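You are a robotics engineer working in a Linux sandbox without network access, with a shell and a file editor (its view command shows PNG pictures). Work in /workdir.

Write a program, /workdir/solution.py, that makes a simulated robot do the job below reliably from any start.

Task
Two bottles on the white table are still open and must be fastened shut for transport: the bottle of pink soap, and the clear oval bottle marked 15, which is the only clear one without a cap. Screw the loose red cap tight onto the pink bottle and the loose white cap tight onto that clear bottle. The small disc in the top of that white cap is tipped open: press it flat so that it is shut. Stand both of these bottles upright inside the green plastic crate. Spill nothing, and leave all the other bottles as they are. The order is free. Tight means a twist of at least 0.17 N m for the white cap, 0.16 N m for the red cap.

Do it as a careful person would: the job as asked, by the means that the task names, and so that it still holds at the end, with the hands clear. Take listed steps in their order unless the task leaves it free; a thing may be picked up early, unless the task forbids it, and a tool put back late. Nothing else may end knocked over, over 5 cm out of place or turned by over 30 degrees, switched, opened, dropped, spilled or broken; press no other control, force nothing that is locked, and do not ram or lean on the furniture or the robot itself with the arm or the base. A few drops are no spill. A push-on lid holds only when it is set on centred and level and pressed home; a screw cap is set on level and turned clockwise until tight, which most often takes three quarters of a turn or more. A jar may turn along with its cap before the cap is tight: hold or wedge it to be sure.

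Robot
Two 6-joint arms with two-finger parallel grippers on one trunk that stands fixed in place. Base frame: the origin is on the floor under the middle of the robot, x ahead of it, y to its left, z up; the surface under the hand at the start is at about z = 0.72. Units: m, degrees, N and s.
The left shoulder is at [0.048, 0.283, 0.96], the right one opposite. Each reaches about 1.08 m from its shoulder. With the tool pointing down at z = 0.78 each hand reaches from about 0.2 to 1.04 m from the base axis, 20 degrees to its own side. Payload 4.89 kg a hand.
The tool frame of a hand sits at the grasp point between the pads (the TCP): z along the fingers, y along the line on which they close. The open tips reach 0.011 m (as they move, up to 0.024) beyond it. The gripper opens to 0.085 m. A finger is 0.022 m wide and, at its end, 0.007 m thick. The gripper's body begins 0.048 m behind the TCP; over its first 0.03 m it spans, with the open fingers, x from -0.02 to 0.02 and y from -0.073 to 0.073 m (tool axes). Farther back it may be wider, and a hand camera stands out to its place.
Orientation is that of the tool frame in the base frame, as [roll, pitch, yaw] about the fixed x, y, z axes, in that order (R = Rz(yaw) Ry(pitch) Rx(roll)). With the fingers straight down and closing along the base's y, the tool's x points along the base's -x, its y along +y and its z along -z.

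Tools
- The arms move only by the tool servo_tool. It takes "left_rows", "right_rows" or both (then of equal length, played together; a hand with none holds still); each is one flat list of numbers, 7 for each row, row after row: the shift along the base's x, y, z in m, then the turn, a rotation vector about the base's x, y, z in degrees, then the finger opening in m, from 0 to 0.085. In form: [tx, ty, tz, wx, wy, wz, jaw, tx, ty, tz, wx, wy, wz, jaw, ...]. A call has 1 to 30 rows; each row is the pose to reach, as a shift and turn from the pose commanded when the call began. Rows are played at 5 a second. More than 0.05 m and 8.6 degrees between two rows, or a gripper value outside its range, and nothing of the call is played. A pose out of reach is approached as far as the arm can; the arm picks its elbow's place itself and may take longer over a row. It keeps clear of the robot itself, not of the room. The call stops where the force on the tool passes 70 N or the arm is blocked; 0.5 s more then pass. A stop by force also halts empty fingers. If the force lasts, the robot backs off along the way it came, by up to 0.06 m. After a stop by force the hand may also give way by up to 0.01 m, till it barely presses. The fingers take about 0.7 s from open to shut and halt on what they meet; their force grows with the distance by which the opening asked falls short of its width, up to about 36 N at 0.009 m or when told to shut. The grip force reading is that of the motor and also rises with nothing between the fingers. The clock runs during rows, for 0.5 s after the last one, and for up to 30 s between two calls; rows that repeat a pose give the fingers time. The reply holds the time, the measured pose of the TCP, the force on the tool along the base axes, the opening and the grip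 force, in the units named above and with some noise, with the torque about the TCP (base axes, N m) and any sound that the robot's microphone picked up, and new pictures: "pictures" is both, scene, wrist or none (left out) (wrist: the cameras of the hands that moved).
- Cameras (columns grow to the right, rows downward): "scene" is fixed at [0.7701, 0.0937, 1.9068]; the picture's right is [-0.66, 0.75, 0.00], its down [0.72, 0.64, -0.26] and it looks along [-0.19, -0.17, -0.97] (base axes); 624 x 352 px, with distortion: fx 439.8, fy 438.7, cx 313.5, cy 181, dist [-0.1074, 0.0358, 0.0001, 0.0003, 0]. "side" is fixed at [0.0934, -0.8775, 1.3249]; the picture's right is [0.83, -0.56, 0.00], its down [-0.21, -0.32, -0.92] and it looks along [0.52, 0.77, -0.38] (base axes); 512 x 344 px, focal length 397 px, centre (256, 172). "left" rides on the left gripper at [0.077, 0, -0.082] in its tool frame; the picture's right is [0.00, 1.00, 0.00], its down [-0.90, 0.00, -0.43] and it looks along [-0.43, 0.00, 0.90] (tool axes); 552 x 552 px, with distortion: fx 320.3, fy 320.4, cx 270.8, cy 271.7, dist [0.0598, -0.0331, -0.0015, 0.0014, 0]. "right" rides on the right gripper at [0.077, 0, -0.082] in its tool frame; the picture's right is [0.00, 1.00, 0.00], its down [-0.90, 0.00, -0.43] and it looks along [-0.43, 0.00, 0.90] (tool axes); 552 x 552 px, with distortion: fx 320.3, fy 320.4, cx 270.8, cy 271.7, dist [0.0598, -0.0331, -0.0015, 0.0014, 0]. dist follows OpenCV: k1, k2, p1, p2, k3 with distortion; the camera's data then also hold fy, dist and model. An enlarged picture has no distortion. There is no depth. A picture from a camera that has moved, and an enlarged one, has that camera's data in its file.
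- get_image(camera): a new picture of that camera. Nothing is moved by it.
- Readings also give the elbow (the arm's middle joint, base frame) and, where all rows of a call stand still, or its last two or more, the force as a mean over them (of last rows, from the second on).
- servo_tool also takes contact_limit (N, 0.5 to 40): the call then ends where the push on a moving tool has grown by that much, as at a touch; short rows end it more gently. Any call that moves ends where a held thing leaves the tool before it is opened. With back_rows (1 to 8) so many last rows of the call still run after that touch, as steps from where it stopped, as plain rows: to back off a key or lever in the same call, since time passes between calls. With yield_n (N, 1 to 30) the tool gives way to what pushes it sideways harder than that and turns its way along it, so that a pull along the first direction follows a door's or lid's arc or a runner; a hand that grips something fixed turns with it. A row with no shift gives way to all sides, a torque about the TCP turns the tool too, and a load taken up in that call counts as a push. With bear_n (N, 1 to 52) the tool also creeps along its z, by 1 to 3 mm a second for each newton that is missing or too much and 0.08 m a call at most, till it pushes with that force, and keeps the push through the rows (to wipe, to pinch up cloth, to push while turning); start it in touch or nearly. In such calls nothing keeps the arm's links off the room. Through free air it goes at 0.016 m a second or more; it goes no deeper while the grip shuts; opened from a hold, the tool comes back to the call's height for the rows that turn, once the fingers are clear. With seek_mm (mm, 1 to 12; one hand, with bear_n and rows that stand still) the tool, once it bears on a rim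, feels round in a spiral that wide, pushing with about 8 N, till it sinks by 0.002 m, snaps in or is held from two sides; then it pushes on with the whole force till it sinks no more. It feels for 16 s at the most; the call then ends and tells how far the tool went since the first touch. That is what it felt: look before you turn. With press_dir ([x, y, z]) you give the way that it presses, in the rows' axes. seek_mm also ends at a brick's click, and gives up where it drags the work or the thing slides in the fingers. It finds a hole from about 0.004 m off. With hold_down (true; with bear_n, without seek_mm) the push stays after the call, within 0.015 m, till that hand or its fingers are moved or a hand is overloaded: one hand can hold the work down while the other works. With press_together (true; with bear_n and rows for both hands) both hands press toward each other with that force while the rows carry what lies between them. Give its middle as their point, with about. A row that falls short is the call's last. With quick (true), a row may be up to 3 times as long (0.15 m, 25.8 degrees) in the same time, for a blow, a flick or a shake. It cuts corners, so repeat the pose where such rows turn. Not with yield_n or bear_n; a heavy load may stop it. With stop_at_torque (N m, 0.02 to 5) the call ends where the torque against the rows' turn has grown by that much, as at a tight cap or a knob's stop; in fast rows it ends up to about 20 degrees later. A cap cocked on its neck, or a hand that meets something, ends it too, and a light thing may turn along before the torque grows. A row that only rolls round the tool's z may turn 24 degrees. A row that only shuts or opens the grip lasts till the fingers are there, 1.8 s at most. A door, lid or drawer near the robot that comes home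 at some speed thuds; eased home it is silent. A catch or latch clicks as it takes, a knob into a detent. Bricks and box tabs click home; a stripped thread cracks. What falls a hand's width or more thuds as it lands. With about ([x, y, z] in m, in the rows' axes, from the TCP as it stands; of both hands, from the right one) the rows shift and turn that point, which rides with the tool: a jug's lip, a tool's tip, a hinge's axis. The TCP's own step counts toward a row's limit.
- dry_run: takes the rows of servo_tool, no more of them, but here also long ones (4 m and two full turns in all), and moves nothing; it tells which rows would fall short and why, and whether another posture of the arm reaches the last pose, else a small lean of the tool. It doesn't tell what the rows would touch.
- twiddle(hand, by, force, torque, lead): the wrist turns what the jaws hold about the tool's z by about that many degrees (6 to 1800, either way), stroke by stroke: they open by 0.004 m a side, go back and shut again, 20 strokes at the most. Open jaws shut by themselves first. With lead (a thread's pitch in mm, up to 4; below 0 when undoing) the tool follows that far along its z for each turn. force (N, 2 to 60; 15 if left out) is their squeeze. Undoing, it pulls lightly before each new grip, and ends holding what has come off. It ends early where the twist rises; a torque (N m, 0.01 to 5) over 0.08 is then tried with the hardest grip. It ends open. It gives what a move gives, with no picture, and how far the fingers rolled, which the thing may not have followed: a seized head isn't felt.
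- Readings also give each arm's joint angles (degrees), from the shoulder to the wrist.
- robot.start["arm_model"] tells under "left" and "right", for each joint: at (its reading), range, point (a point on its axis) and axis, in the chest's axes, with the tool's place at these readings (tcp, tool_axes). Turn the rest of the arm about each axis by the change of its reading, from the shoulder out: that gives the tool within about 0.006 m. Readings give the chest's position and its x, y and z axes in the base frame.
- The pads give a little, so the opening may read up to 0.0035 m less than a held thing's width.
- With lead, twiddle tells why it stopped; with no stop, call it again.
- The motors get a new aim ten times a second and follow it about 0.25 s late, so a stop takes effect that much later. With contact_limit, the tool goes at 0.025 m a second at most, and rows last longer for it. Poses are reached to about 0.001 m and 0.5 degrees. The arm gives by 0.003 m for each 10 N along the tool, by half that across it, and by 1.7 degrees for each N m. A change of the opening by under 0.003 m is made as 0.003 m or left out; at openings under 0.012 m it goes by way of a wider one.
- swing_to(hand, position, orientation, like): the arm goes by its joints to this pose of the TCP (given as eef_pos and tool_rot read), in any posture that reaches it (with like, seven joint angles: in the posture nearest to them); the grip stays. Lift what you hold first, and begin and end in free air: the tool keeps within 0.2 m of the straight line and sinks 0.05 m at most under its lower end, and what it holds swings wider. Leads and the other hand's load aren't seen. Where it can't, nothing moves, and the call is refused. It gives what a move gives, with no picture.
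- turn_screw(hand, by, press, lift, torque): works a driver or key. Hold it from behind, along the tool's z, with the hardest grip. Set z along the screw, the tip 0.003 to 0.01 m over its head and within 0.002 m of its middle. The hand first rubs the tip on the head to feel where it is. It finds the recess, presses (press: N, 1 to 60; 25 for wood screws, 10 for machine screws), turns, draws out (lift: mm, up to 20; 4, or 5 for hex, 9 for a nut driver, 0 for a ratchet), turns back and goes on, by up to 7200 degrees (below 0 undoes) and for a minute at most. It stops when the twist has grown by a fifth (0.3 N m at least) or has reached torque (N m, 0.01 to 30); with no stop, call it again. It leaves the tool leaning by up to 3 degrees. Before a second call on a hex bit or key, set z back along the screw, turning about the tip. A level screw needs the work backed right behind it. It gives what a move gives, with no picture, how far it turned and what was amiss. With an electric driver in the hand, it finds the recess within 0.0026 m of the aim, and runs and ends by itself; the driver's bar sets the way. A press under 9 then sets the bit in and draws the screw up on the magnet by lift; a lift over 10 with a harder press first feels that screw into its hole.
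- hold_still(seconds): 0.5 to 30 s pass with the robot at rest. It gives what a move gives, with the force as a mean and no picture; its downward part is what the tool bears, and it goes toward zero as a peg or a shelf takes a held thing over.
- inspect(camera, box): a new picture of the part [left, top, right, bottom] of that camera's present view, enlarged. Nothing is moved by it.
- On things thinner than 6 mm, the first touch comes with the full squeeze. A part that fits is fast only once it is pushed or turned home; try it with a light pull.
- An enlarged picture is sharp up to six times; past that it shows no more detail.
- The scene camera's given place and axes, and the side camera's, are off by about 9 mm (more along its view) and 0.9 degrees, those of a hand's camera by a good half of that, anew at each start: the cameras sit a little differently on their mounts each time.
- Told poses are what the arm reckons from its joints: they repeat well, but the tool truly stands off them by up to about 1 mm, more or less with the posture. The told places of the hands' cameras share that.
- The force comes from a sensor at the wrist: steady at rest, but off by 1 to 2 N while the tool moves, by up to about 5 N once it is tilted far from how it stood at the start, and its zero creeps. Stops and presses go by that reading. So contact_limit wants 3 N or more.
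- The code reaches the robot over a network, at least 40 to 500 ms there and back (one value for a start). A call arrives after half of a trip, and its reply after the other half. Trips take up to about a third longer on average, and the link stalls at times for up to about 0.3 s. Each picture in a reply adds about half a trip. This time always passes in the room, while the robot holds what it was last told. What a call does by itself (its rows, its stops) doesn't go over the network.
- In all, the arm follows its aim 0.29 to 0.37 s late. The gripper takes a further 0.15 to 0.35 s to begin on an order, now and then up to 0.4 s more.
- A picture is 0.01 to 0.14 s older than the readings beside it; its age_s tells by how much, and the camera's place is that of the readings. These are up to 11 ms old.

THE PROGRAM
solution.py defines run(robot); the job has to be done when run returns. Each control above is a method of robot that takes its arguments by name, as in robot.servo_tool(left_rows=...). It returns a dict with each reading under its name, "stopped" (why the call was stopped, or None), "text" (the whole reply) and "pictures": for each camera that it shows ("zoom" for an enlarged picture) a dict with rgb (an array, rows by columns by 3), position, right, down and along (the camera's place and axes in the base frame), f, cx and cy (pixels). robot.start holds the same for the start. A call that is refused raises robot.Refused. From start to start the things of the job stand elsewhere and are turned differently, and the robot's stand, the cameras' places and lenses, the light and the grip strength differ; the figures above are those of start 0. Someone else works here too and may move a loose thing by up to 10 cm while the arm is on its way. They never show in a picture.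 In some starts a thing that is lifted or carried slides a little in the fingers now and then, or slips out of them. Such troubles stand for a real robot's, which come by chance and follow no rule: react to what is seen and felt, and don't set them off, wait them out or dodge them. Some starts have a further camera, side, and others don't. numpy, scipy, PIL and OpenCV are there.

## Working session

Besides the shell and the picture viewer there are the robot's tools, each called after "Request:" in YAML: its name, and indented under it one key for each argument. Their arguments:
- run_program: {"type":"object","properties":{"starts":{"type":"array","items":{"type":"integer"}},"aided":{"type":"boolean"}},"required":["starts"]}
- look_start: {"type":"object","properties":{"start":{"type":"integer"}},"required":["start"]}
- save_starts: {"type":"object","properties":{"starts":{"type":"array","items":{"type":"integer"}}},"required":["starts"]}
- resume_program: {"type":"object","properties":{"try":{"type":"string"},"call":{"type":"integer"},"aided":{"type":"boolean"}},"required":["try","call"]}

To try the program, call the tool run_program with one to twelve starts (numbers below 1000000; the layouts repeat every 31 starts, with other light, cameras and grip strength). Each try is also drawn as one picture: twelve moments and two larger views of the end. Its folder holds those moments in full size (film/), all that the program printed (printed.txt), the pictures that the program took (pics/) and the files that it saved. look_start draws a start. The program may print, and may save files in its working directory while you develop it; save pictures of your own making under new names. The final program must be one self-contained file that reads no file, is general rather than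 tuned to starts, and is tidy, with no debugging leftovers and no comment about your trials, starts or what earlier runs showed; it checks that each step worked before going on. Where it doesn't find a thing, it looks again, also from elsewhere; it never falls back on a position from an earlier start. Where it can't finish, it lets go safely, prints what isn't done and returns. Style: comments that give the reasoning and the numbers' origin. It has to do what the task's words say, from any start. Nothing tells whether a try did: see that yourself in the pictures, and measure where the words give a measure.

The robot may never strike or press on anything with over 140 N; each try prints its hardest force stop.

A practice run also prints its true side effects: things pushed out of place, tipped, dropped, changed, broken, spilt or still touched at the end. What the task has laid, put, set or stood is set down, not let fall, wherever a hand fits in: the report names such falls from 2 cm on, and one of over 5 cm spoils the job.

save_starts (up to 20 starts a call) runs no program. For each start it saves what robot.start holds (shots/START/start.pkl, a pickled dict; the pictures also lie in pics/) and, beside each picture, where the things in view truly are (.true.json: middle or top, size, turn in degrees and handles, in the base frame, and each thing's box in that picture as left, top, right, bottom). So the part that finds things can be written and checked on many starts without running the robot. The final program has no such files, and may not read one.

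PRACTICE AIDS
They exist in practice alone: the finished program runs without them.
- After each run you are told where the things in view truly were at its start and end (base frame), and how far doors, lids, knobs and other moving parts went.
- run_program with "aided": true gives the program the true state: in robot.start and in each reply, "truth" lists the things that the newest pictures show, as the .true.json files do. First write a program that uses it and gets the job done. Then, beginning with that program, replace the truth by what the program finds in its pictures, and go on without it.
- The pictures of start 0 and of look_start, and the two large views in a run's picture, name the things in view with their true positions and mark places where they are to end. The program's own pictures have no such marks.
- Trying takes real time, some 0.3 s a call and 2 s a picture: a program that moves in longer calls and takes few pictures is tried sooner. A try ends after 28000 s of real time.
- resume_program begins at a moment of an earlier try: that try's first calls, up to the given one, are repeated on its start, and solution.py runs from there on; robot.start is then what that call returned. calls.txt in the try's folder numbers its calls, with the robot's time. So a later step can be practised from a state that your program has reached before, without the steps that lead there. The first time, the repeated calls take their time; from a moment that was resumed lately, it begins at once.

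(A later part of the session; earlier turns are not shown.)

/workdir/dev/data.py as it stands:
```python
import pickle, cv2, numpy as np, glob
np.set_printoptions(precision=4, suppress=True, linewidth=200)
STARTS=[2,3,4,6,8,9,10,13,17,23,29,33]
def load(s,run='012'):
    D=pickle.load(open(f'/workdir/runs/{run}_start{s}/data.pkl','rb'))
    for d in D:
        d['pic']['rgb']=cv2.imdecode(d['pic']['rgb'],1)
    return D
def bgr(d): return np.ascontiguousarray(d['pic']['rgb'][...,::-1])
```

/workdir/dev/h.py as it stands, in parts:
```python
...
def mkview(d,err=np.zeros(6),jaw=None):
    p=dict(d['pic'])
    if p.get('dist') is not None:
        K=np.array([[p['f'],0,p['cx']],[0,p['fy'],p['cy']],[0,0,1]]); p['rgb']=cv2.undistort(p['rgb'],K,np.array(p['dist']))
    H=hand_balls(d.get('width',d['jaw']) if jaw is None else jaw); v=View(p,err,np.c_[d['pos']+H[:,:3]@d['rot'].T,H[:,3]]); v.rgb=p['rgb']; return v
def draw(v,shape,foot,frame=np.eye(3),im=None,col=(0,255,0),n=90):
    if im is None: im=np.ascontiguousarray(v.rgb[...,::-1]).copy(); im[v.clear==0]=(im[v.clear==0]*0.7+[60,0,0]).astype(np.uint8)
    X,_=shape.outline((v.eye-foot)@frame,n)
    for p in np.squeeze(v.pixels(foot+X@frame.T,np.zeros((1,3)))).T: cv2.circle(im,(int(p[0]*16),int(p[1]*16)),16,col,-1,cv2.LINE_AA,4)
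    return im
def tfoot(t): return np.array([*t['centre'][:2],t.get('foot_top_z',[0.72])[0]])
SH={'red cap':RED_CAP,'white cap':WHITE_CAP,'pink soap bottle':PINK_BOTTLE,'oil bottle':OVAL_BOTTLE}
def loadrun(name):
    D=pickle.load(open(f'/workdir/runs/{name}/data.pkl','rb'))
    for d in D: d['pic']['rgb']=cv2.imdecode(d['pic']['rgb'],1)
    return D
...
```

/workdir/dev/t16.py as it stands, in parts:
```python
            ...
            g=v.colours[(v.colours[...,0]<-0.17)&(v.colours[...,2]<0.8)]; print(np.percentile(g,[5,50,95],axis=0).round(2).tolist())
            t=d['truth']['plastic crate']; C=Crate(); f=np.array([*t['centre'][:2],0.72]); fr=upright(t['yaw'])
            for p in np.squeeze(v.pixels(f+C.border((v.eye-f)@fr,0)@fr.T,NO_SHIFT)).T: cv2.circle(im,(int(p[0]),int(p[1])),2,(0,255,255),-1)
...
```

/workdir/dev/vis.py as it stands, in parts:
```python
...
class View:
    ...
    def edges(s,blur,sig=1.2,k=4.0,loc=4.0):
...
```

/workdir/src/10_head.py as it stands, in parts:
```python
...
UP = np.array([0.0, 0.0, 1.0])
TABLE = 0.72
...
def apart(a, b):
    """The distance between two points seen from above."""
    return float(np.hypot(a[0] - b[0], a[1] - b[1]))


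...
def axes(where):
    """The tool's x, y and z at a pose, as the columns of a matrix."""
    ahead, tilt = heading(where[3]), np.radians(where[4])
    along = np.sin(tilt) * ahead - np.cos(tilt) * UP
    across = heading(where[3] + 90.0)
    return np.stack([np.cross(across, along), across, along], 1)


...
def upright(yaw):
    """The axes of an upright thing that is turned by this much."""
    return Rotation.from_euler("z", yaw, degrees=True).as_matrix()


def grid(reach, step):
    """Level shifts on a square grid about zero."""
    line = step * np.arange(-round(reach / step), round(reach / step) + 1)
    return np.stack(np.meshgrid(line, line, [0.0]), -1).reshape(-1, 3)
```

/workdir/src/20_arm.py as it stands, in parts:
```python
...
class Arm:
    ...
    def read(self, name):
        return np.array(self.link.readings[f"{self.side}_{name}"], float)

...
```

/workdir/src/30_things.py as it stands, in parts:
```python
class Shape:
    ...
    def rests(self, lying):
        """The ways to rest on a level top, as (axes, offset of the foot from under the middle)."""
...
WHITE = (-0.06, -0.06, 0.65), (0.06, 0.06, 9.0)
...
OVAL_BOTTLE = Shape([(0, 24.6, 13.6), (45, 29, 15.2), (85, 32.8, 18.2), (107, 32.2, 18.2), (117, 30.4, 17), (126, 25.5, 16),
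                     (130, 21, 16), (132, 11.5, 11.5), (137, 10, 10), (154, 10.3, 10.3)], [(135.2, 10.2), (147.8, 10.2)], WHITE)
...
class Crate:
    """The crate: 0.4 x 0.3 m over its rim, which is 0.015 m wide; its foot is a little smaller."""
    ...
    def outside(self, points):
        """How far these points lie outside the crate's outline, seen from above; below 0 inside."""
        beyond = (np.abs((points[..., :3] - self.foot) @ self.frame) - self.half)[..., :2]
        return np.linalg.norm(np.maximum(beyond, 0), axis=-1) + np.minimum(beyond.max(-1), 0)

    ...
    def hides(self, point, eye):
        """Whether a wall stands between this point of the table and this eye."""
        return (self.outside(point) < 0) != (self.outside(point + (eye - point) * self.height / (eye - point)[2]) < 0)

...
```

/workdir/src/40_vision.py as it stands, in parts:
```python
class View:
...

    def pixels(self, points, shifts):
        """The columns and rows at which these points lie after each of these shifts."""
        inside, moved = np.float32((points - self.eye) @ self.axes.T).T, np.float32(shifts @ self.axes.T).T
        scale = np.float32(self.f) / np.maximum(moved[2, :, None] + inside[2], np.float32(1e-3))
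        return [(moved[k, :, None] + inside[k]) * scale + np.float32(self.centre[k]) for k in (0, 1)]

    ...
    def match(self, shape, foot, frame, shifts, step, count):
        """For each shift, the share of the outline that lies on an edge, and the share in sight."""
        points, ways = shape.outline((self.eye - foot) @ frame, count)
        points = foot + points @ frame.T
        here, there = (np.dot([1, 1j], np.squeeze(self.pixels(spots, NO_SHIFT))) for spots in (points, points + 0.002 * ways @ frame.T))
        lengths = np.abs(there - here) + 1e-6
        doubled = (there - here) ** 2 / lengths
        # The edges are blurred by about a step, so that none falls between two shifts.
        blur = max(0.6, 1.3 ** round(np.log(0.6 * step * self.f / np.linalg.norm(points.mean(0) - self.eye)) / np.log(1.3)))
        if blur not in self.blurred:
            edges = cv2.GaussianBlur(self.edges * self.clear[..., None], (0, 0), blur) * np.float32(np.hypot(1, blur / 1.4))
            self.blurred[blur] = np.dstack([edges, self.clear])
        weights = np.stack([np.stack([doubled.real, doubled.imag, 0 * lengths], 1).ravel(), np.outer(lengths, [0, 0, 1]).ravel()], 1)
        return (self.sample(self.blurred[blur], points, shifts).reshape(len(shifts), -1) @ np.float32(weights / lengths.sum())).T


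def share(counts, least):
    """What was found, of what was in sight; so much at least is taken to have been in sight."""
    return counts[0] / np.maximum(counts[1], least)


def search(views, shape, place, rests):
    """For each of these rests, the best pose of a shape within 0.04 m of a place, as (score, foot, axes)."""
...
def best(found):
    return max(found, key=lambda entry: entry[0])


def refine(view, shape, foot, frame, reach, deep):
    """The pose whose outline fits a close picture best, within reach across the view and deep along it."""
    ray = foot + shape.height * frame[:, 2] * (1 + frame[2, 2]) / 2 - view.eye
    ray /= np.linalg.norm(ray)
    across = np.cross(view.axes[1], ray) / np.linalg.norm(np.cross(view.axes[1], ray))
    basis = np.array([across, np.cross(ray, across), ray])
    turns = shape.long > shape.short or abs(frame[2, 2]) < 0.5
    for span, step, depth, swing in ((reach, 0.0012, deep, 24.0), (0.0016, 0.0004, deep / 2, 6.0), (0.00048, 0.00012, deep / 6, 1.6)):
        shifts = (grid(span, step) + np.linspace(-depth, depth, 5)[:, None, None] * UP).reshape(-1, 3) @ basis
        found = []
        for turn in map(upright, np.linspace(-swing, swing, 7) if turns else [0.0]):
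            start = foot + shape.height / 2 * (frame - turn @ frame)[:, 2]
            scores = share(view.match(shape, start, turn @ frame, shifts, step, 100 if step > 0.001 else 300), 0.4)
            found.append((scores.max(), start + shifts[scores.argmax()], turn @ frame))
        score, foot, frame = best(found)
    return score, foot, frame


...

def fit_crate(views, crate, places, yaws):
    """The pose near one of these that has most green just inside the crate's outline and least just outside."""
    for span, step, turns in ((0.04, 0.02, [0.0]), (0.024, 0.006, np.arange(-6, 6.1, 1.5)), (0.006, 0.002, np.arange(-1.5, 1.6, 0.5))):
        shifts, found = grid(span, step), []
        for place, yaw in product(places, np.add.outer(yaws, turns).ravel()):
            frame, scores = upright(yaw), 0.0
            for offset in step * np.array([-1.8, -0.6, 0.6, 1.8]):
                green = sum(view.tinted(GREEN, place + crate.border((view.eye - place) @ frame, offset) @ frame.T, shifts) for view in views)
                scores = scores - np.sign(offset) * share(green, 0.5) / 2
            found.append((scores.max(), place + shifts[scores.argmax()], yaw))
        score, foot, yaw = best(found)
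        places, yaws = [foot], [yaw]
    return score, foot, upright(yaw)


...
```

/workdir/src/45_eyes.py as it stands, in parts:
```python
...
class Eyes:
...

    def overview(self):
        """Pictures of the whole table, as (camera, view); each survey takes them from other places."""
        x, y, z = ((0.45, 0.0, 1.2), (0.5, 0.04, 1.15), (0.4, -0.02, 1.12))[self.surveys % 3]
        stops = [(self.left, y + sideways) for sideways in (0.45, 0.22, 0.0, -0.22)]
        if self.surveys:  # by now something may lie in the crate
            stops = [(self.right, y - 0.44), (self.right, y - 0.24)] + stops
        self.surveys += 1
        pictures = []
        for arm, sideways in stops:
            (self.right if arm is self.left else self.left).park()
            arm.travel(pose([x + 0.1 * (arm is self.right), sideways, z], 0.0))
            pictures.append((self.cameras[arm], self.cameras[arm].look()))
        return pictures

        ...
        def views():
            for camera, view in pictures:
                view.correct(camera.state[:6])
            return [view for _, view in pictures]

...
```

```bash
cd /workdir; python3 - <<'E'
def sub(path, old, new):
    s=open(path).read(); assert s.count(old)==1,(path,old,s.count(old)); open(path,'w').write(s.replace(old,new))
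p='src/40_vision.py'
sub(p,'''            self.blurred[blur] = np.dstack([edges, self.clear])
''','''            edges /= np.maximum(np.linalg.norm(edges, axis=2, keepdims=True) / CLIP, 1.0)  # one strong edge must not outweigh the rest
            self.blurred[blur] = np.dstack([edges, self.clear])
''')
s=open(p).read()
a=s.index('def refine('); b=s.index('def fit_crate(')
s='CLIP = 9.0\n'+s[:a]+'''def refine(views, shape, foot, frame, reach, deep, step=0.0012):
    """The pose whose outline fits these views best, within reach across the first one and deep along it.

    It is sought in three rounds, each three times as fine. Only several views tell how a fallen thing slopes.
    """
    ray = foot + shape.height * frame[:, 2] * (1 + frame[2, 2]) / 2 - views[0].eye
    across = np.cross(views[0].axes[1], ray)
    basis = np.array([way / np.linalg.norm(way) for way in (across, np.cross(ray, across), ray)])
    oval, plumb = shape.long > shape.short, abs(frame[2, 2]) > 0.999
    pivots = frame.T[:2 + oval] if len(views) > 1 and not plumb else [UP * (oval or not plumb)]
    for swing in (24.0, 7.0, 2.0):
        shifts = (grid(reach, step) + np.linspace(-deep, deep, 5)[:, None, None] * UP).reshape(-1, 3) @ basis
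        for pivot in pivots:
            found = []
            for turn in Rotation.from_rotvec(np.unique(np.outer(np.linspace(-swing, swing, 7), pivot), axis=0), degrees=True).as_matrix():
                start = foot + shape.height / 2 * (frame - turn @ frame)[:, 2]
                counts = sum(view.match(shape, start, turn @ frame, shifts, step, 100 if step > 0.0009 else 300) for view in views)
                scores = share(counts, 0.4 * min(len(views), 4))
                found.append((scores.max(), start + shifts[scores.argmax()], turn @ frame))
            score, foot, frame = best(found)
        reach, deep, step = 4 * step / 3, deep / 2.5, step / 3
    return score, foot, frame


'''+s[b:]
s=s.replace('''((0.04, 0.02, [0.0]), (0.024, 0.006, np.arange(-6, 6.1, 1.5)), (0.006, 0.002, np.arange(-1.5, 1.6, 0.5))):''','''((0.04, 0.02, [0.0]), (0.025, 0.005, np.arange(-6, 6.1, 1.0))):''')
open(p,'w').write(s)
E
cd dev; cat > bench1.py <<'E'
# overview benchmark: rank of the true candidate, before and after polishing
from h import *
import glob
from itertools import groupby
np.set_printoptions(precision=3,suppress=True,linewidth=200)
CLIP=float(sys.argv[1]); RUNS=sorted(os.path.basename(x) for x in glob.glob('/workdir/runs/018_*'))
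places=[np.array([x, y, TABLE]) for x in np.arange(0.28, 0.82, 0.084) for y in np.arange(-0.63, 0.64, 0.084)]
for run in RUNS:
    D=loadrun(run); err={s:[d['err'] for d in D if d['side']==s][-1] for s in {d['side'] for d in D}}
    G=[list(g) for k,g in groupby(D,lambda d:d['tag']=='overview') if k][0][:4]
    V=[mkview(d,err[d['side']]) for d in G]; T=D[8]['truth']; T={**[d for d in D if 'white cap' in d['truth']][0]['truth'],**T}
    C=Crate(); C.foot=np.array([*T['plastic crate']['centre'][:2],0.72]); C.frame=upright(T['plastic crate']['yaw'])
    out=run[-3:]; t0=time.time()
    for nm in ('oil bottle','white cap'):
        sh=SH[nm]; f=tfoot(T[nm]); found=[]
        for p in places:
            p=p+[0,0,0.012*(C.outside(p)<0)]
            vs=[v for v in V if not C.hides(p,v.eye)]
            found+=[(*e,vs) for e in search(vs,sh,p,sh.rests(False))]
        found.sort(key=lambda e:-e[0]); top=[]
        for e in found:
            if len(top)<12 and all(apart(e[1],o[1])>0.015 for o in top): top.append(e)
        ok=[apart(e[1],f)<0.012 for e in top]
        pol=[refine(e[3],sh,e[1],e[2],0.004,0.002,0.002)[0] for e in top]
        out+=f" | {nm[:5]} "+(f"rank {ok.index(True)} {top[ok.index(True)][0]:.2f}/{max(e[0] for e,o in zip(top,ok) if not o):.2f} pol {pol[ok.index(True)]:.2f}/{max(e for e,o in zip(pol,ok) if not o):.2f}" if any(ok) else f"none {top[0][0]:.2f}")
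    print(out,round(time.time()-t0,1),flush=True)
E
(python3 bench1.py 9 > b9.txt &  python3 bench1.py 0.6 > b6.txt; wait); cat b9.txt; echo; cat b6.txt
```

```text
113 | oil b rank 0 0.29/0.24 pol 0.29/0.26 | white rank 0 0.62/0.24 pol 0.64/0.30 3.0
114 | oil b rank 0 0.39/0.33 pol 0.34/0.31 | white rank 0 0.52/0.34 pol 0.54/0.33 2.8
115 | oil b rank 0 0.38/0.29 pol 0.38/0.32 | white rank 0 0.56/0.30 pol 0.58/0.31 2.9
116 | oil b rank 0 0.41/0.25 pol 0.40/0.22 | white rank 0 0.60/0.30 pol 0.63/0.35 2.9
117 | oil b rank 0 0.32/0.29 pol 0.37/0.32 | white rank 0 0.52/0.32 pol 0.56/0.37 2.8
118 | oil b rank 0 0.33/0.26 pol 0.32/0.28 | white rank 0 0.67/0.24 pol 0.66/0.25 3.1
119 | oil b rank 0 0.39/0.31 pol 0.37/0.33 | white rank 0 0.62/0.27 pol 0.62/0.32 3.4
120 | oil b rank 0 0.49/0.29 pol 0.47/0.40 | white rank 0 0.61/0.28 pol 0.68/0.29 3.1
121 | oil b rank 2 0.35/0.40 pol 0.36/0.45 | white rank 0 0.68/0.31 pol 0.66/0.34 2.7
122 | oil b rank 0 0.41/0.27 pol 0.47/0.27 | white rank 0 0.65/0.28 pol 0.68/0.28 2.8
123 | oil b rank 0 0.41/0.25 pol 0.46/0.31 | white rank 0 0.61/0.28 pol 0.66/0.28 3.2
124 | oil b rank 8 0.22/0.28 pol 0.25/0.27 | white rank 3 0.26/0.29 pol 0.30/0.27 3.3

113 | oil b rank 0 0.29/0.24 pol 0.29/0.26 | white rank 0 0.62/0.24 pol 0.64/0.30 3.0
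114 | oil b rank 0 0.39/0.33 pol 0.34/0.31 | white rank 0 0.52/0.34 pol 0.54/0.33 2.8
115 | oil b rank 0 0.38/0.29 pol 0.38/0.32 | white rank 0 0.56/0.30 pol 0.58/0.31 2.9
116 | oil b rank 0 0.41/0.25 pol 0.40/0.22 | white rank 0 0.60/0.30 pol 0.63/0.35 2.9
117 | oil b rank 0 0.32/0.29 pol 0.37/0.32 | white rank 0 0.52/0.32 pol 0.56/0.37 2.8
118 | oil b rank 0 0.33/0.26 pol 0.32/0.28 | white rank 0 0.67/0.24 pol 0.66/0.25 3.0
119 | oil b rank 0 0.39/0.31 pol 0.37/0.33 | white rank 0 0.62/0.27 pol 0.62/0.32 3.4
120 | oil b rank 0 0.49/0.29 pol 0.47/0.40 | white rank 0 0.61/0.28 pol 0.68/0.29 3.1
121 | oil b rank 2 0.35/0.40 pol 0.36/0.45 | white rank 0 0.68/0.31 pol 0.66/0.34 2.7
122 | oil b rank 0 0.41/0.27 pol 0.47/0.27 | white rank 0 0.65/0.28 pol 0.68/0.28 2.9
123 | oil b rank 0 0.41/0.25 pol 0.46/0.31 | white rank 0 0.61/0.28 pol 0.66/0.28 3.2
124 | oil b rank 8 0.22/0.28 pol 0.25/0.27 | white rank 3 0.26/0.29 pol 0.30/0.27 3.1
```

```bash
cd /workdir/dev; sed -i 's/^CLIP=float(sys.argv\[1\]);/import h; h.CLIP=float(sys.argv[1]);/' bench1.py; (python3 bench1.py 0.3 > b9.txt &  python3 bench1.py 0.6 > b6.txt; wait); cat b9.txt; echo; cat b6.txt
```

```text
113 | oil b rank 0 0.13/0.09 pol 0.13/0.10 | white rank 0 0.22/0.08 pol 0.21/0.22 3.4
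114 | oil b rank 0 0.16/0.13 pol 0.15/0.12 | white rank 0 0.19/0.09 pol 0.18/0.13 3.0
115 | oil b rank 0 0.15/0.12 pol 0.15/0.12 | white rank 0 0.20/0.10 pol 0.20/0.14 3.0
116 | oil b rank 0 0.18/0.10 pol 0.16/0.10 | white rank 0 0.21/0.14 pol 0.21/0.15 3.1
117 | oil b rank 0 0.12/0.12 pol 0.12/0.13 | white rank 0 0.20/0.13 pol 0.18/0.13 3.2
118 | oil b rank 0 0.14/0.11 pol 0.12/0.10 | white rank 0 0.23/0.10 pol 0.21/0.12 3.3
119 | oil b rank 0 0.16/0.11 pol 0.15/0.13 | white rank 0 0.21/0.09 pol 0.20/0.12 3.7
120 | oil b rank 0 0.20/0.11 pol 0.18/0.15 | white rank 0 0.23/0.11 pol 0.21/0.20 3.4
121 | oil b rank 0 0.14/0.14 pol 0.14/0.13 | white rank 0 0.22/0.11 pol 0.21/0.11 3.1
122 | oil b rank 0 0.17/0.10 pol 0.16/0.10 | white rank 0 0.22/0.09 pol 0.21/0.20 3.1
123 | oil b rank 0 0.17/0.09 pol 0.16/0.10 | white rank 0 0.21/0.11 pol 0.21/0.12 3.2
124 | oil b rank 3 0.10/0.13 pol 0.09/0.13 | white none 0.10 3.5

113 | oil b rank 0 0.21/0.16 pol 0.22/0.16 | white rank 0 0.41/0.14 pol 0.39/0.41 3.4
114 | oil b rank 0 0.29/0.22 pol 0.25/0.20 | white rank 0 0.36/0.16 pol 0.34/0.25 2.9
115 | oil b rank 0 0.26/0.20 pol 0.26/0.21 | white rank 0 0.36/0.18 pol 0.36/0.27 3.1
116 | oil b rank 0 0.32/0.16 pol 0.28/0.15 | white rank 0 0.39/0.23 pol 0.40/0.26 3.0
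117 | oil b rank 0 0.22/0.19 pol 0.23/0.23 | white rank 0 0.36/0.22 pol 0.34/0.23 3.1
118 | oil b rank 0 0.24/0.19 pol 0.22/0.18 | white rank 0 0.42/0.18 pol 0.39/0.21 3.4
119 | oil b rank 0 0.28/0.22 pol 0.26/0.23 | white rank 0 0.40/0.18 pol 0.38/0.22 3.8
120 | oil b rank 0 0.35/0.20 pol 0.31/0.25 | white rank 0 0.41/0.17 pol 0.40/0.38 3.4
121 | oil b rank 0 0.25/0.24 pol 0.25/0.25 | white rank 0 0.42/0.18 pol 0.40/0.20 3.2
122 | oil b rank 0 0.30/0.17 pol 0.30/0.16 | white rank 0 0.41/0.18 pol 0.40/0.36 3.1
123 | oil b rank 0 0.30/0.16 pol 0.30/0.18 | white rank 0 0.41/0.19 pol 0.40/0.21 3.3
124 | oil b rank 3 0.16/0.20 pol 0.17/0.21 | white rank 1 0.18/0.19 pol 0.19/0.19 3.6
```

```bash
cd /workdir/dev; cat > t17.py <<'E'
from h import *
import h,glob
h.CLIP=0.6
places=[np.array([x, y, TABLE]) for x in np.arange(0.28, 0.82, 0.084) for y in np.arange(-0.63, 0.64, 0.084)]
rows=[]
for run in ('018_start117','018_start121','018_start113','018_start124'):
    D=loadrun(run); err=[d['err'] for d in D if d['side']=='left'][-1]
    V=[mkview(d,err) for d in D[:4]]; T=D[8]['truth']
    C=Crate(); C.foot=np.array([*T['plastic crate']['centre'][:2],0.72]); C.frame=upright(T['plastic crate']['yaw'])
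    sh=OVAL_BOTTLE; found=[]
    for p in places:
        p=p+[0,0,0.012*(C.outside(p)<0)]
        found+=search([v for v in V if not C.hides(p,v.eye)],sh,p,sh.rests(False))
    found.sort(key=lambda e:-e[0]); top=[]
    for e in found:
        if len(top)<5 and all(apart(e[1],o[1])>0.03 for o in top): top.append(e)
    print(run,[(round(float(e[0]),2),e[1].round(2).tolist()) for e in top])
    ims=[]
    for v in V:
        im=None
        for k,e in enumerate(top): im=draw(v,sh,e[1],e[2],im,col=(0,255,0) if apart(e[1],tfoot(T['oil bottle']))<0.015 else (0,0,255),n=50)
        ims.append(im[80:430])
    rows.append(np.hstack(ims))
cv2.imwrite('m1.png',np.vstack(rows))
E
python3 t17.py
```

```text
018_start117 [(0.22, [0.71, 0.16, 0.72]), (0.19, [0.66, -0.12, 0.73]), (0.19, [0.42, -0.34, 0.72]), (0.17, [0.48, -0.36, 0.72]), (0.16, [0.71, -0.11, 0.73])]
018_start121 [(0.25, [0.62, 0.28, 0.72]), (0.24, [0.78, -0.0, 0.72]), (0.18, [0.38, -0.13, 0.72]), (0.17, [0.48, -0.34, 0.72]), (0.17, [0.44, 0.26, 0.72])]
018_start113 [(0.21, [0.66, 0.38, 0.72]), (0.16, [0.37, -0.19, 0.72]), (0.16, [0.68, -0.17, 0.72]), (0.15, [0.37, 0.56, 0.72]), (0.13, [0.37, 0.11, 0.72])]
018_start124 [(0.2, [0.68, -0.1, 0.73]), (0.2, [0.49, -0.39, 0.72]), (0.19, [0.49, -0.17, 0.73]), (0.16, [0.44, 0.27, 0.72]), (0.16, [0.41, -0.34, 0.72])]
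```

View /workdir/dev/m1.png

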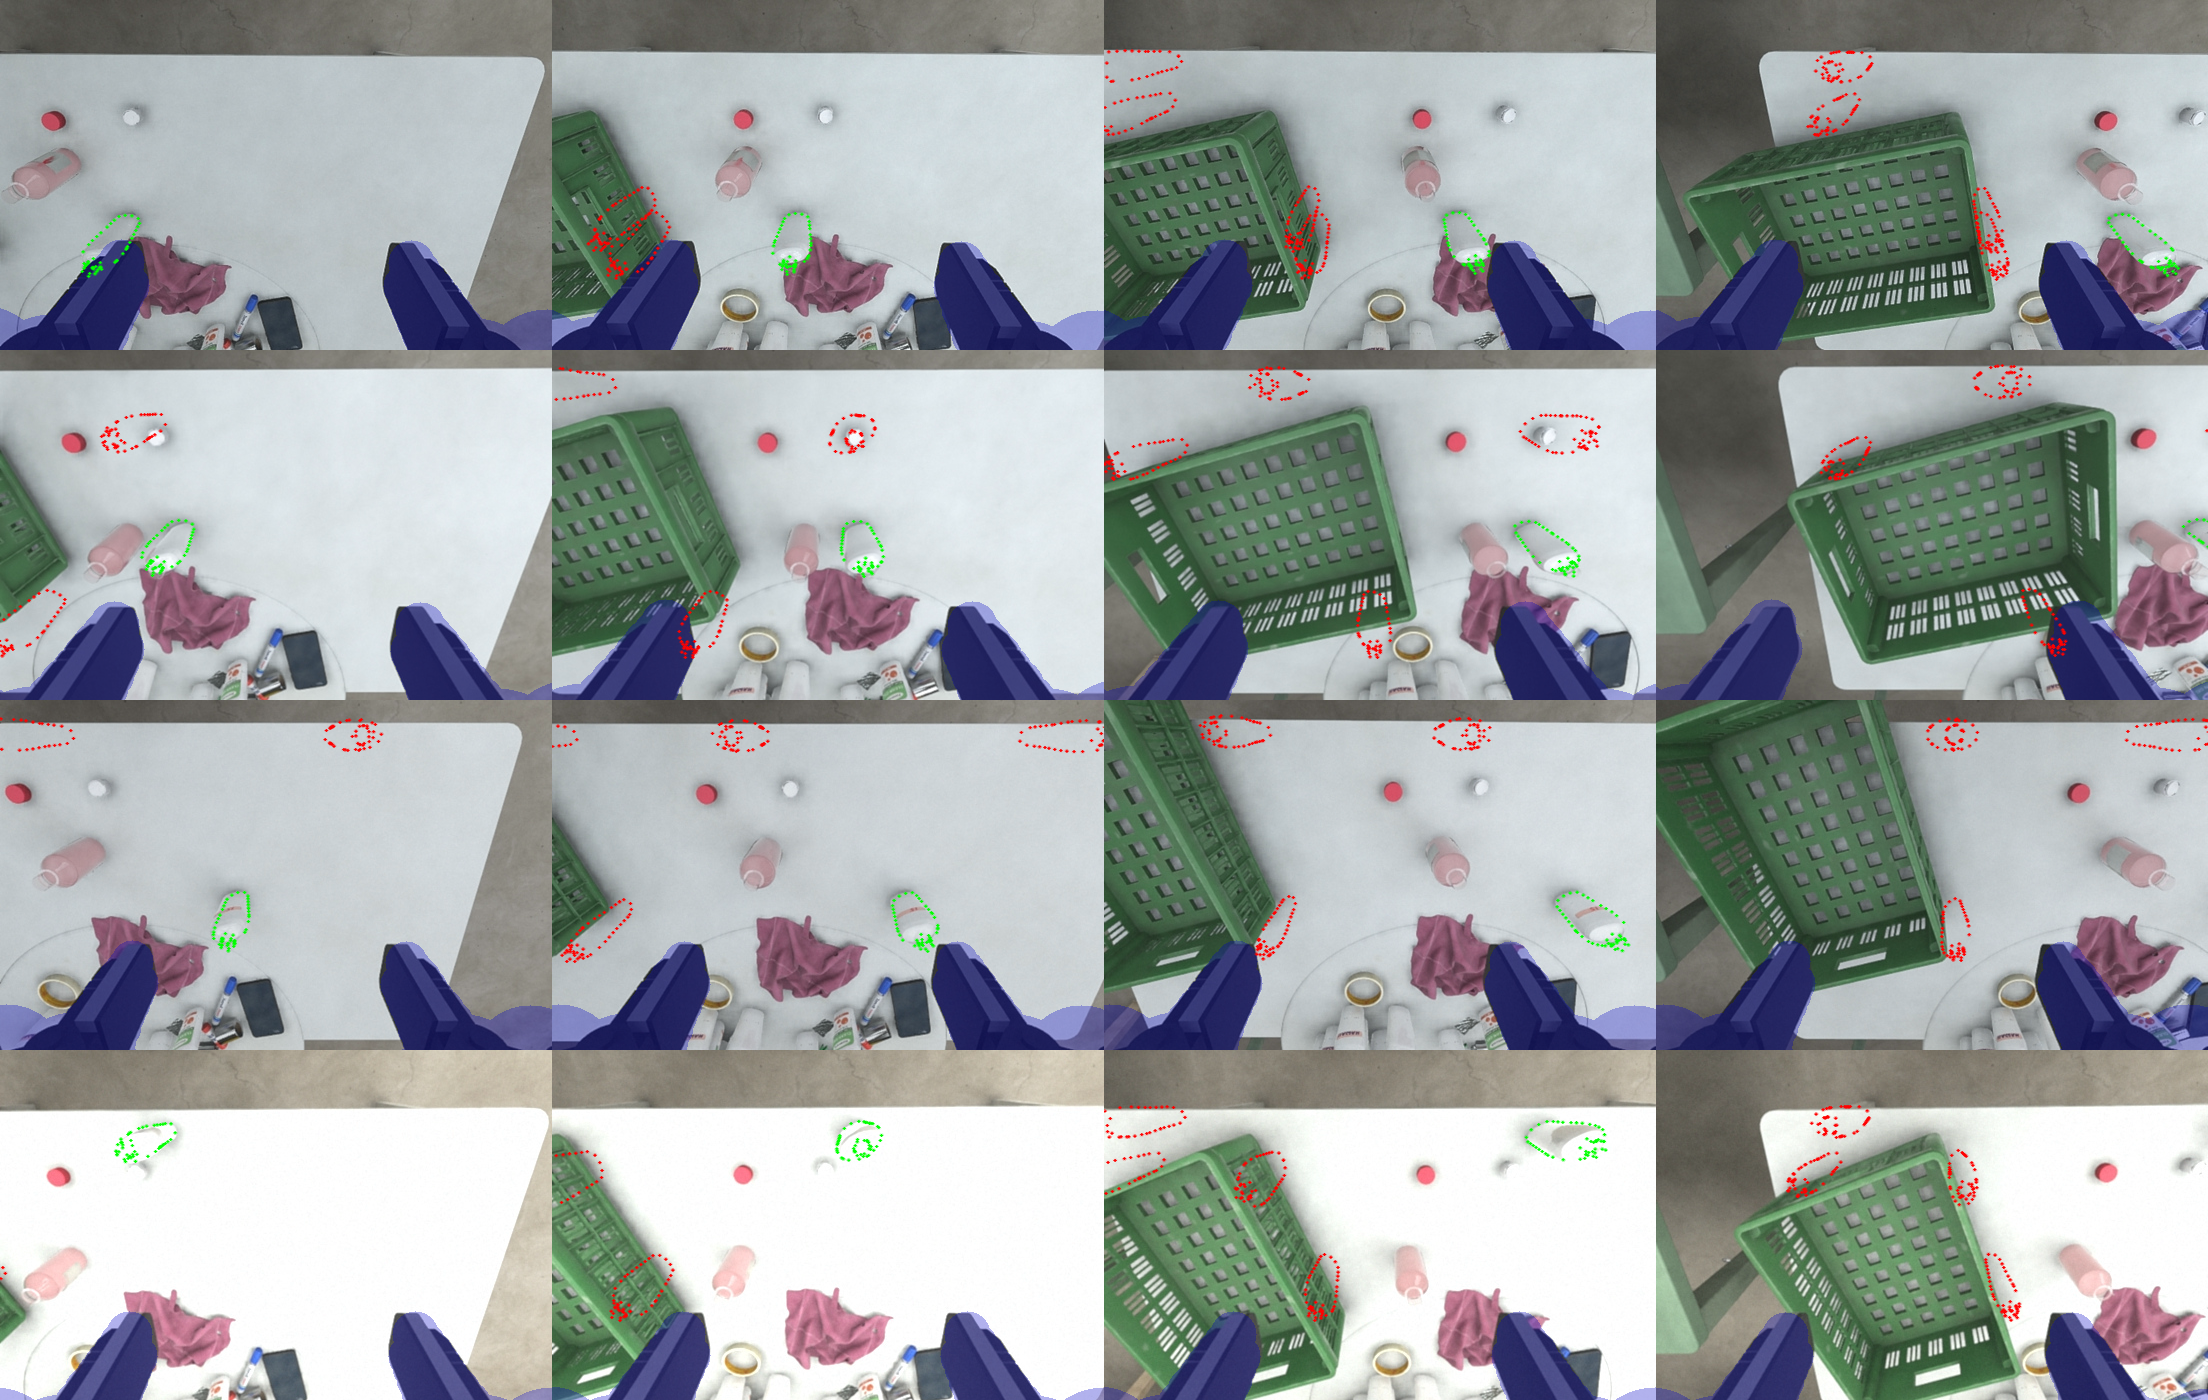

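```bash
cd /workdir; python3 - <<'E'
def sub(path, old, new):
    s=open(path).read(); assert s.count(old)==1,(path,old,s.count(old)); open(path,'w').write(s.replace(old,new))
p='src/40_vision.py'
sub(p,'''    def pixels(self''','''    def drop_borders(self):
        """Forget the edges round large areas that are not white: the table's and the crate's would match any flank."""
        area = cv2.morphologyEx(255 - cv2.inRange(self.colours, *WHITE), cv2.MORPH_CLOSE, np.ones((5, 5)))
        area = cv2.morphologyEx(area, cv2.MORPH_OPEN, cv2.getStructuringElement(cv2.MORPH_ELLIPSE, (71, 71)))
        self.edges[cv2.morphologyEx(area, cv2.MORPH_GRADIENT, np.ones((11, 11))) > 0] = 0.0

    def pixels(self''')
E
cd dev; sed -i 's/; T=D\[8\]/; [v.drop_borders() for v in V]; T=D[8]/' bench1.py t17.py;  (python3 bench1.py 9 > b9.txt &  python3 bench1.py 0.6 > b6.txt; wait); cat b9.txt; echo; cat b6.txt; python3 t17.py
```

```text
113 | oil b rank 0 0.29/0.20 pol 0.29/0.24 | white rank 0 0.62/0.20 pol 0.64/0.64 3.0
114 | oil b rank 0 0.32/0.19 pol 0.31/0.25 | white rank 0 0.52/0.22 pol 0.54/0.27 3.0
115 | oil b rank 0 0.32/0.19 pol 0.32/0.21 | white rank 0 0.56/0.22 pol 0.58/0.40 3.2
116 | oil b rank 0 0.41/0.18 pol 0.40/0.21 | white rank 0 0.60/0.30 pol 0.63/0.37 3.1
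117 | oil b rank 0 0.32/0.21 pol 0.37/0.29 | white rank 0 0.52/0.31 pol 0.56/0.37 3.3
118 | oil b rank 0 0.33/0.21 pol 0.32/0.19 | white rank 0 0.67/0.24 pol 0.66/0.26 3.3
119 | oil b rank 0 0.39/0.19 pol 0.37/0.21 | white rank 0 0.62/0.25 pol 0.62/0.32 3.5
120 | oil b rank 0 0.49/0.23 pol 0.47/0.23 | white rank 0 0.61/0.25 pol 0.68/0.57 3.1
121 | oil b rank 0 0.35/0.27 pol 0.36/0.31 | white rank 0 0.68/0.23 pol 0.66/0.33 2.8
122 | oil b rank 0 0.41/0.20 pol 0.47/0.20 | white rank 0 0.65/0.28 pol 0.68/0.53 3.0
123 | oil b rank 0 0.41/0.18 pol 0.46/0.23 | white rank 0 0.61/0.28 pol 0.66/0.28 3.2
124 | oil b rank 1 0.22/0.22 pol 0.25/0.27 | white rank 1 0.26/0.29 pol 0.30/0.26 2.7

113 | oil b rank 0 0.21/0.13 pol 0.22/0.19 | white rank 0 0.41/0.14 pol 0.39/0.41 3.0
114 | oil b rank 0 0.26/0.14 pol 0.23/0.18 | white rank 0 0.36/0.16 pol 0.34/0.20 2.9
115 | oil b rank 0 0.23/0.14 pol 0.21/0.17 | white rank 0 0.36/0.17 pol 0.36/0.25 3.1
116 | oil b rank 0 0.32/0.13 pol 0.28/0.13 | white rank 0 0.39/0.23 pol 0.40/0.26 3.0
117 | oil b rank 0 0.22/0.17 pol 0.23/0.23 | white rank 0 0.36/0.22 pol 0.34/0.23 3.3
118 | oil b rank 0 0.24/0.15 pol 0.22/0.14 | white rank 0 0.42/0.18 pol 0.39/0.21 3.4
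119 | oil b rank 0 0.28/0.13 pol 0.26/0.15 | white rank 0 0.40/0.18 pol 0.38/0.22 3.6
120 | oil b rank 0 0.35/0.17 pol 0.31/0.14 | white rank 0 0.41/0.17 pol 0.40/0.38 3.1
121 | oil b rank 0 0.25/0.20 pol 0.25/0.23 | white rank 0 0.42/0.18 pol 0.40/0.20 2.5
122 | oil b rank 0 0.30/0.15 pol 0.30/0.14 | white rank 0 0.41/0.18 pol 0.40/0.36 2.8
123 | oil b rank 0 0.30/0.13 pol 0.30/0.12 | white rank 0 0.41/0.19 pol 0.40/0.21 3.2
124 | oil b rank 2 0.16/0.18 pol 0.17/0.21 | white rank 1 0.18/0.19 pol 0.19/0.19 2.7
018_start117 [(0.22, [0.71, 0.16, 0.72]), (0.17, [0.46, -0.35, 0.72]), (0.17, [0.66, -0.12, 0.73]), (0.15, [0.71, -0.11, 0.73]), (0.13, [0.47, 0.11, 0.72])]
018_start121 [(0.25, [0.62, 0.28, 0.72]), (0.2, [0.42, -0.14, 0.73]), (0.17, [0.44, 0.26, 0.72]), (0.15, [0.48, -0.35, 0.72]), (0.13, [0.79, -0.01, 0.72])]
018_start113 [(0.21, [0.66, 0.38, 0.72]), (0.13, [0.44, 0.07, 0.72]), (0.13, [0.41, -0.25, 0.73]), (0.12, [0.44, 0.02, 0.72]), (0.12, [0.43, 0.18, 0.72])]
018_start124 [(0.18, [0.5, -0.17, 0.73]), (0.16, [0.44, 0.27, 0.72]), (0.16, [0.49, -0.39, 0.72]), (0.15, [0.66, -0.12, 0.73]), (0.14, [0.69, -0.1, 0.73])]
```

```bash
cd /workdir/runs; grep -l "held thing left" */trace.txt | wc -l; ls -d 0* | wc -l; for f in $(grep -l "held thing left" */trace.txt); do grep "held thing left" $f | awk -v f=${f%/*} '{print f, $0}' | sed 's/F\[.*w0/ w0/; s/(.*//' | cut -c1-215; done
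```

```text
6
53
016_start100 149.5 right n8 [0.0, -0.0001, 0.1934, 0.0, 0.0, 0.0, 0.0] {} -> [0.4795, 0.1397, 1.0557] [179.9, 0.1, -155.7]  w0.0 q[42.1, 27.5, 0.0, 68.3, 95.9, 90.0, 17.8] ['heard: thud, thud', 'stopped in row 7 
016_start100 ### TROUBLE the right arm stopped in row 7 
016_start107 169.4 left n9 [0.0, 0.0003, 0.2111, -0.0, 0.0, 0.0699, 0.0] {} -> [0.4999, 0.2207, 0.9596] [180.0, 0.0, 171.6]  w0.0 q[8.3, 2.3, 0.0, 115.5, 117.8, 90.0, -0.1] ['heard: thud', 'stopped in row 9 
016_start107 ### TROUBLE the left arm stopped in row 9 
016_start110 242.9 left n5 [0.0644, 0.0846, 0.0005, -0.0809, 0.1162, 9.0654, 0.0] {} -> [0.5198, 0.2393, 0.9126] [-179.8, -0.1, 174.5]  w0.0 q[5.6, 7.6, 0.0, 117.7, 125.1, 89.8, 0.1] ['stopped in row 5 
016_start110 ### TROUBLE the left arm stopped in row 5 
016_start23 229.5 left n3 [0.003, 0.0648, 0.0, 0.3, -0.4038, 21.7627, 0.0] {} -> [0.5197, 0.2401, 0.9113] [-179.9, 0.4, 174.1]  w0.0 q[5.6, 7.4, 0.0, 118.3, 126.1, 89.9, -0.4] ['stopped in row 3 
016_start23 ### TROUBLE the left arm stopped in row 3 
016_start23 253.8 left n1 [-0.0001, -0.0001, 0.013, -0.0, -0.0, 0.0003, 0.0] {} -> [0.5218, 0.2117, 0.9126] [-180.0, 0.2, 164.1]  w0.0 q[8.9, 9.1, 0.0, 116.0, 125.3, 90.0, -7.0] ['stopped in row 1 
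016_start23 ### TROUBLE the left arm stopped in row 1 
018_start113 #271 455.9 right n8 [0.0, 0.0, 0.1938, 0.0, 0.0, -0.0, 0.0] {} -> [0.5637, 0.1156, 0.9841] [-180.0, 0.0, -143.7]  w0.0 ['stopped in row 5 
018_start113 ###  455.9 TROUBLE the right arm stopped in row 5 
018_start117 #296 495.5 right n8 [0.0, 0.0, 0.1943, -0.1652, -0.1127, 0.0, 0.0] {} -> [0.5831, 0.0987, 1.0214] [-179.8, 0.0, -145.7]  w0.0 ['stopped in row 6 
018_start117 ###  495.5 TROUBLE the right arm stopped in row 6 
```

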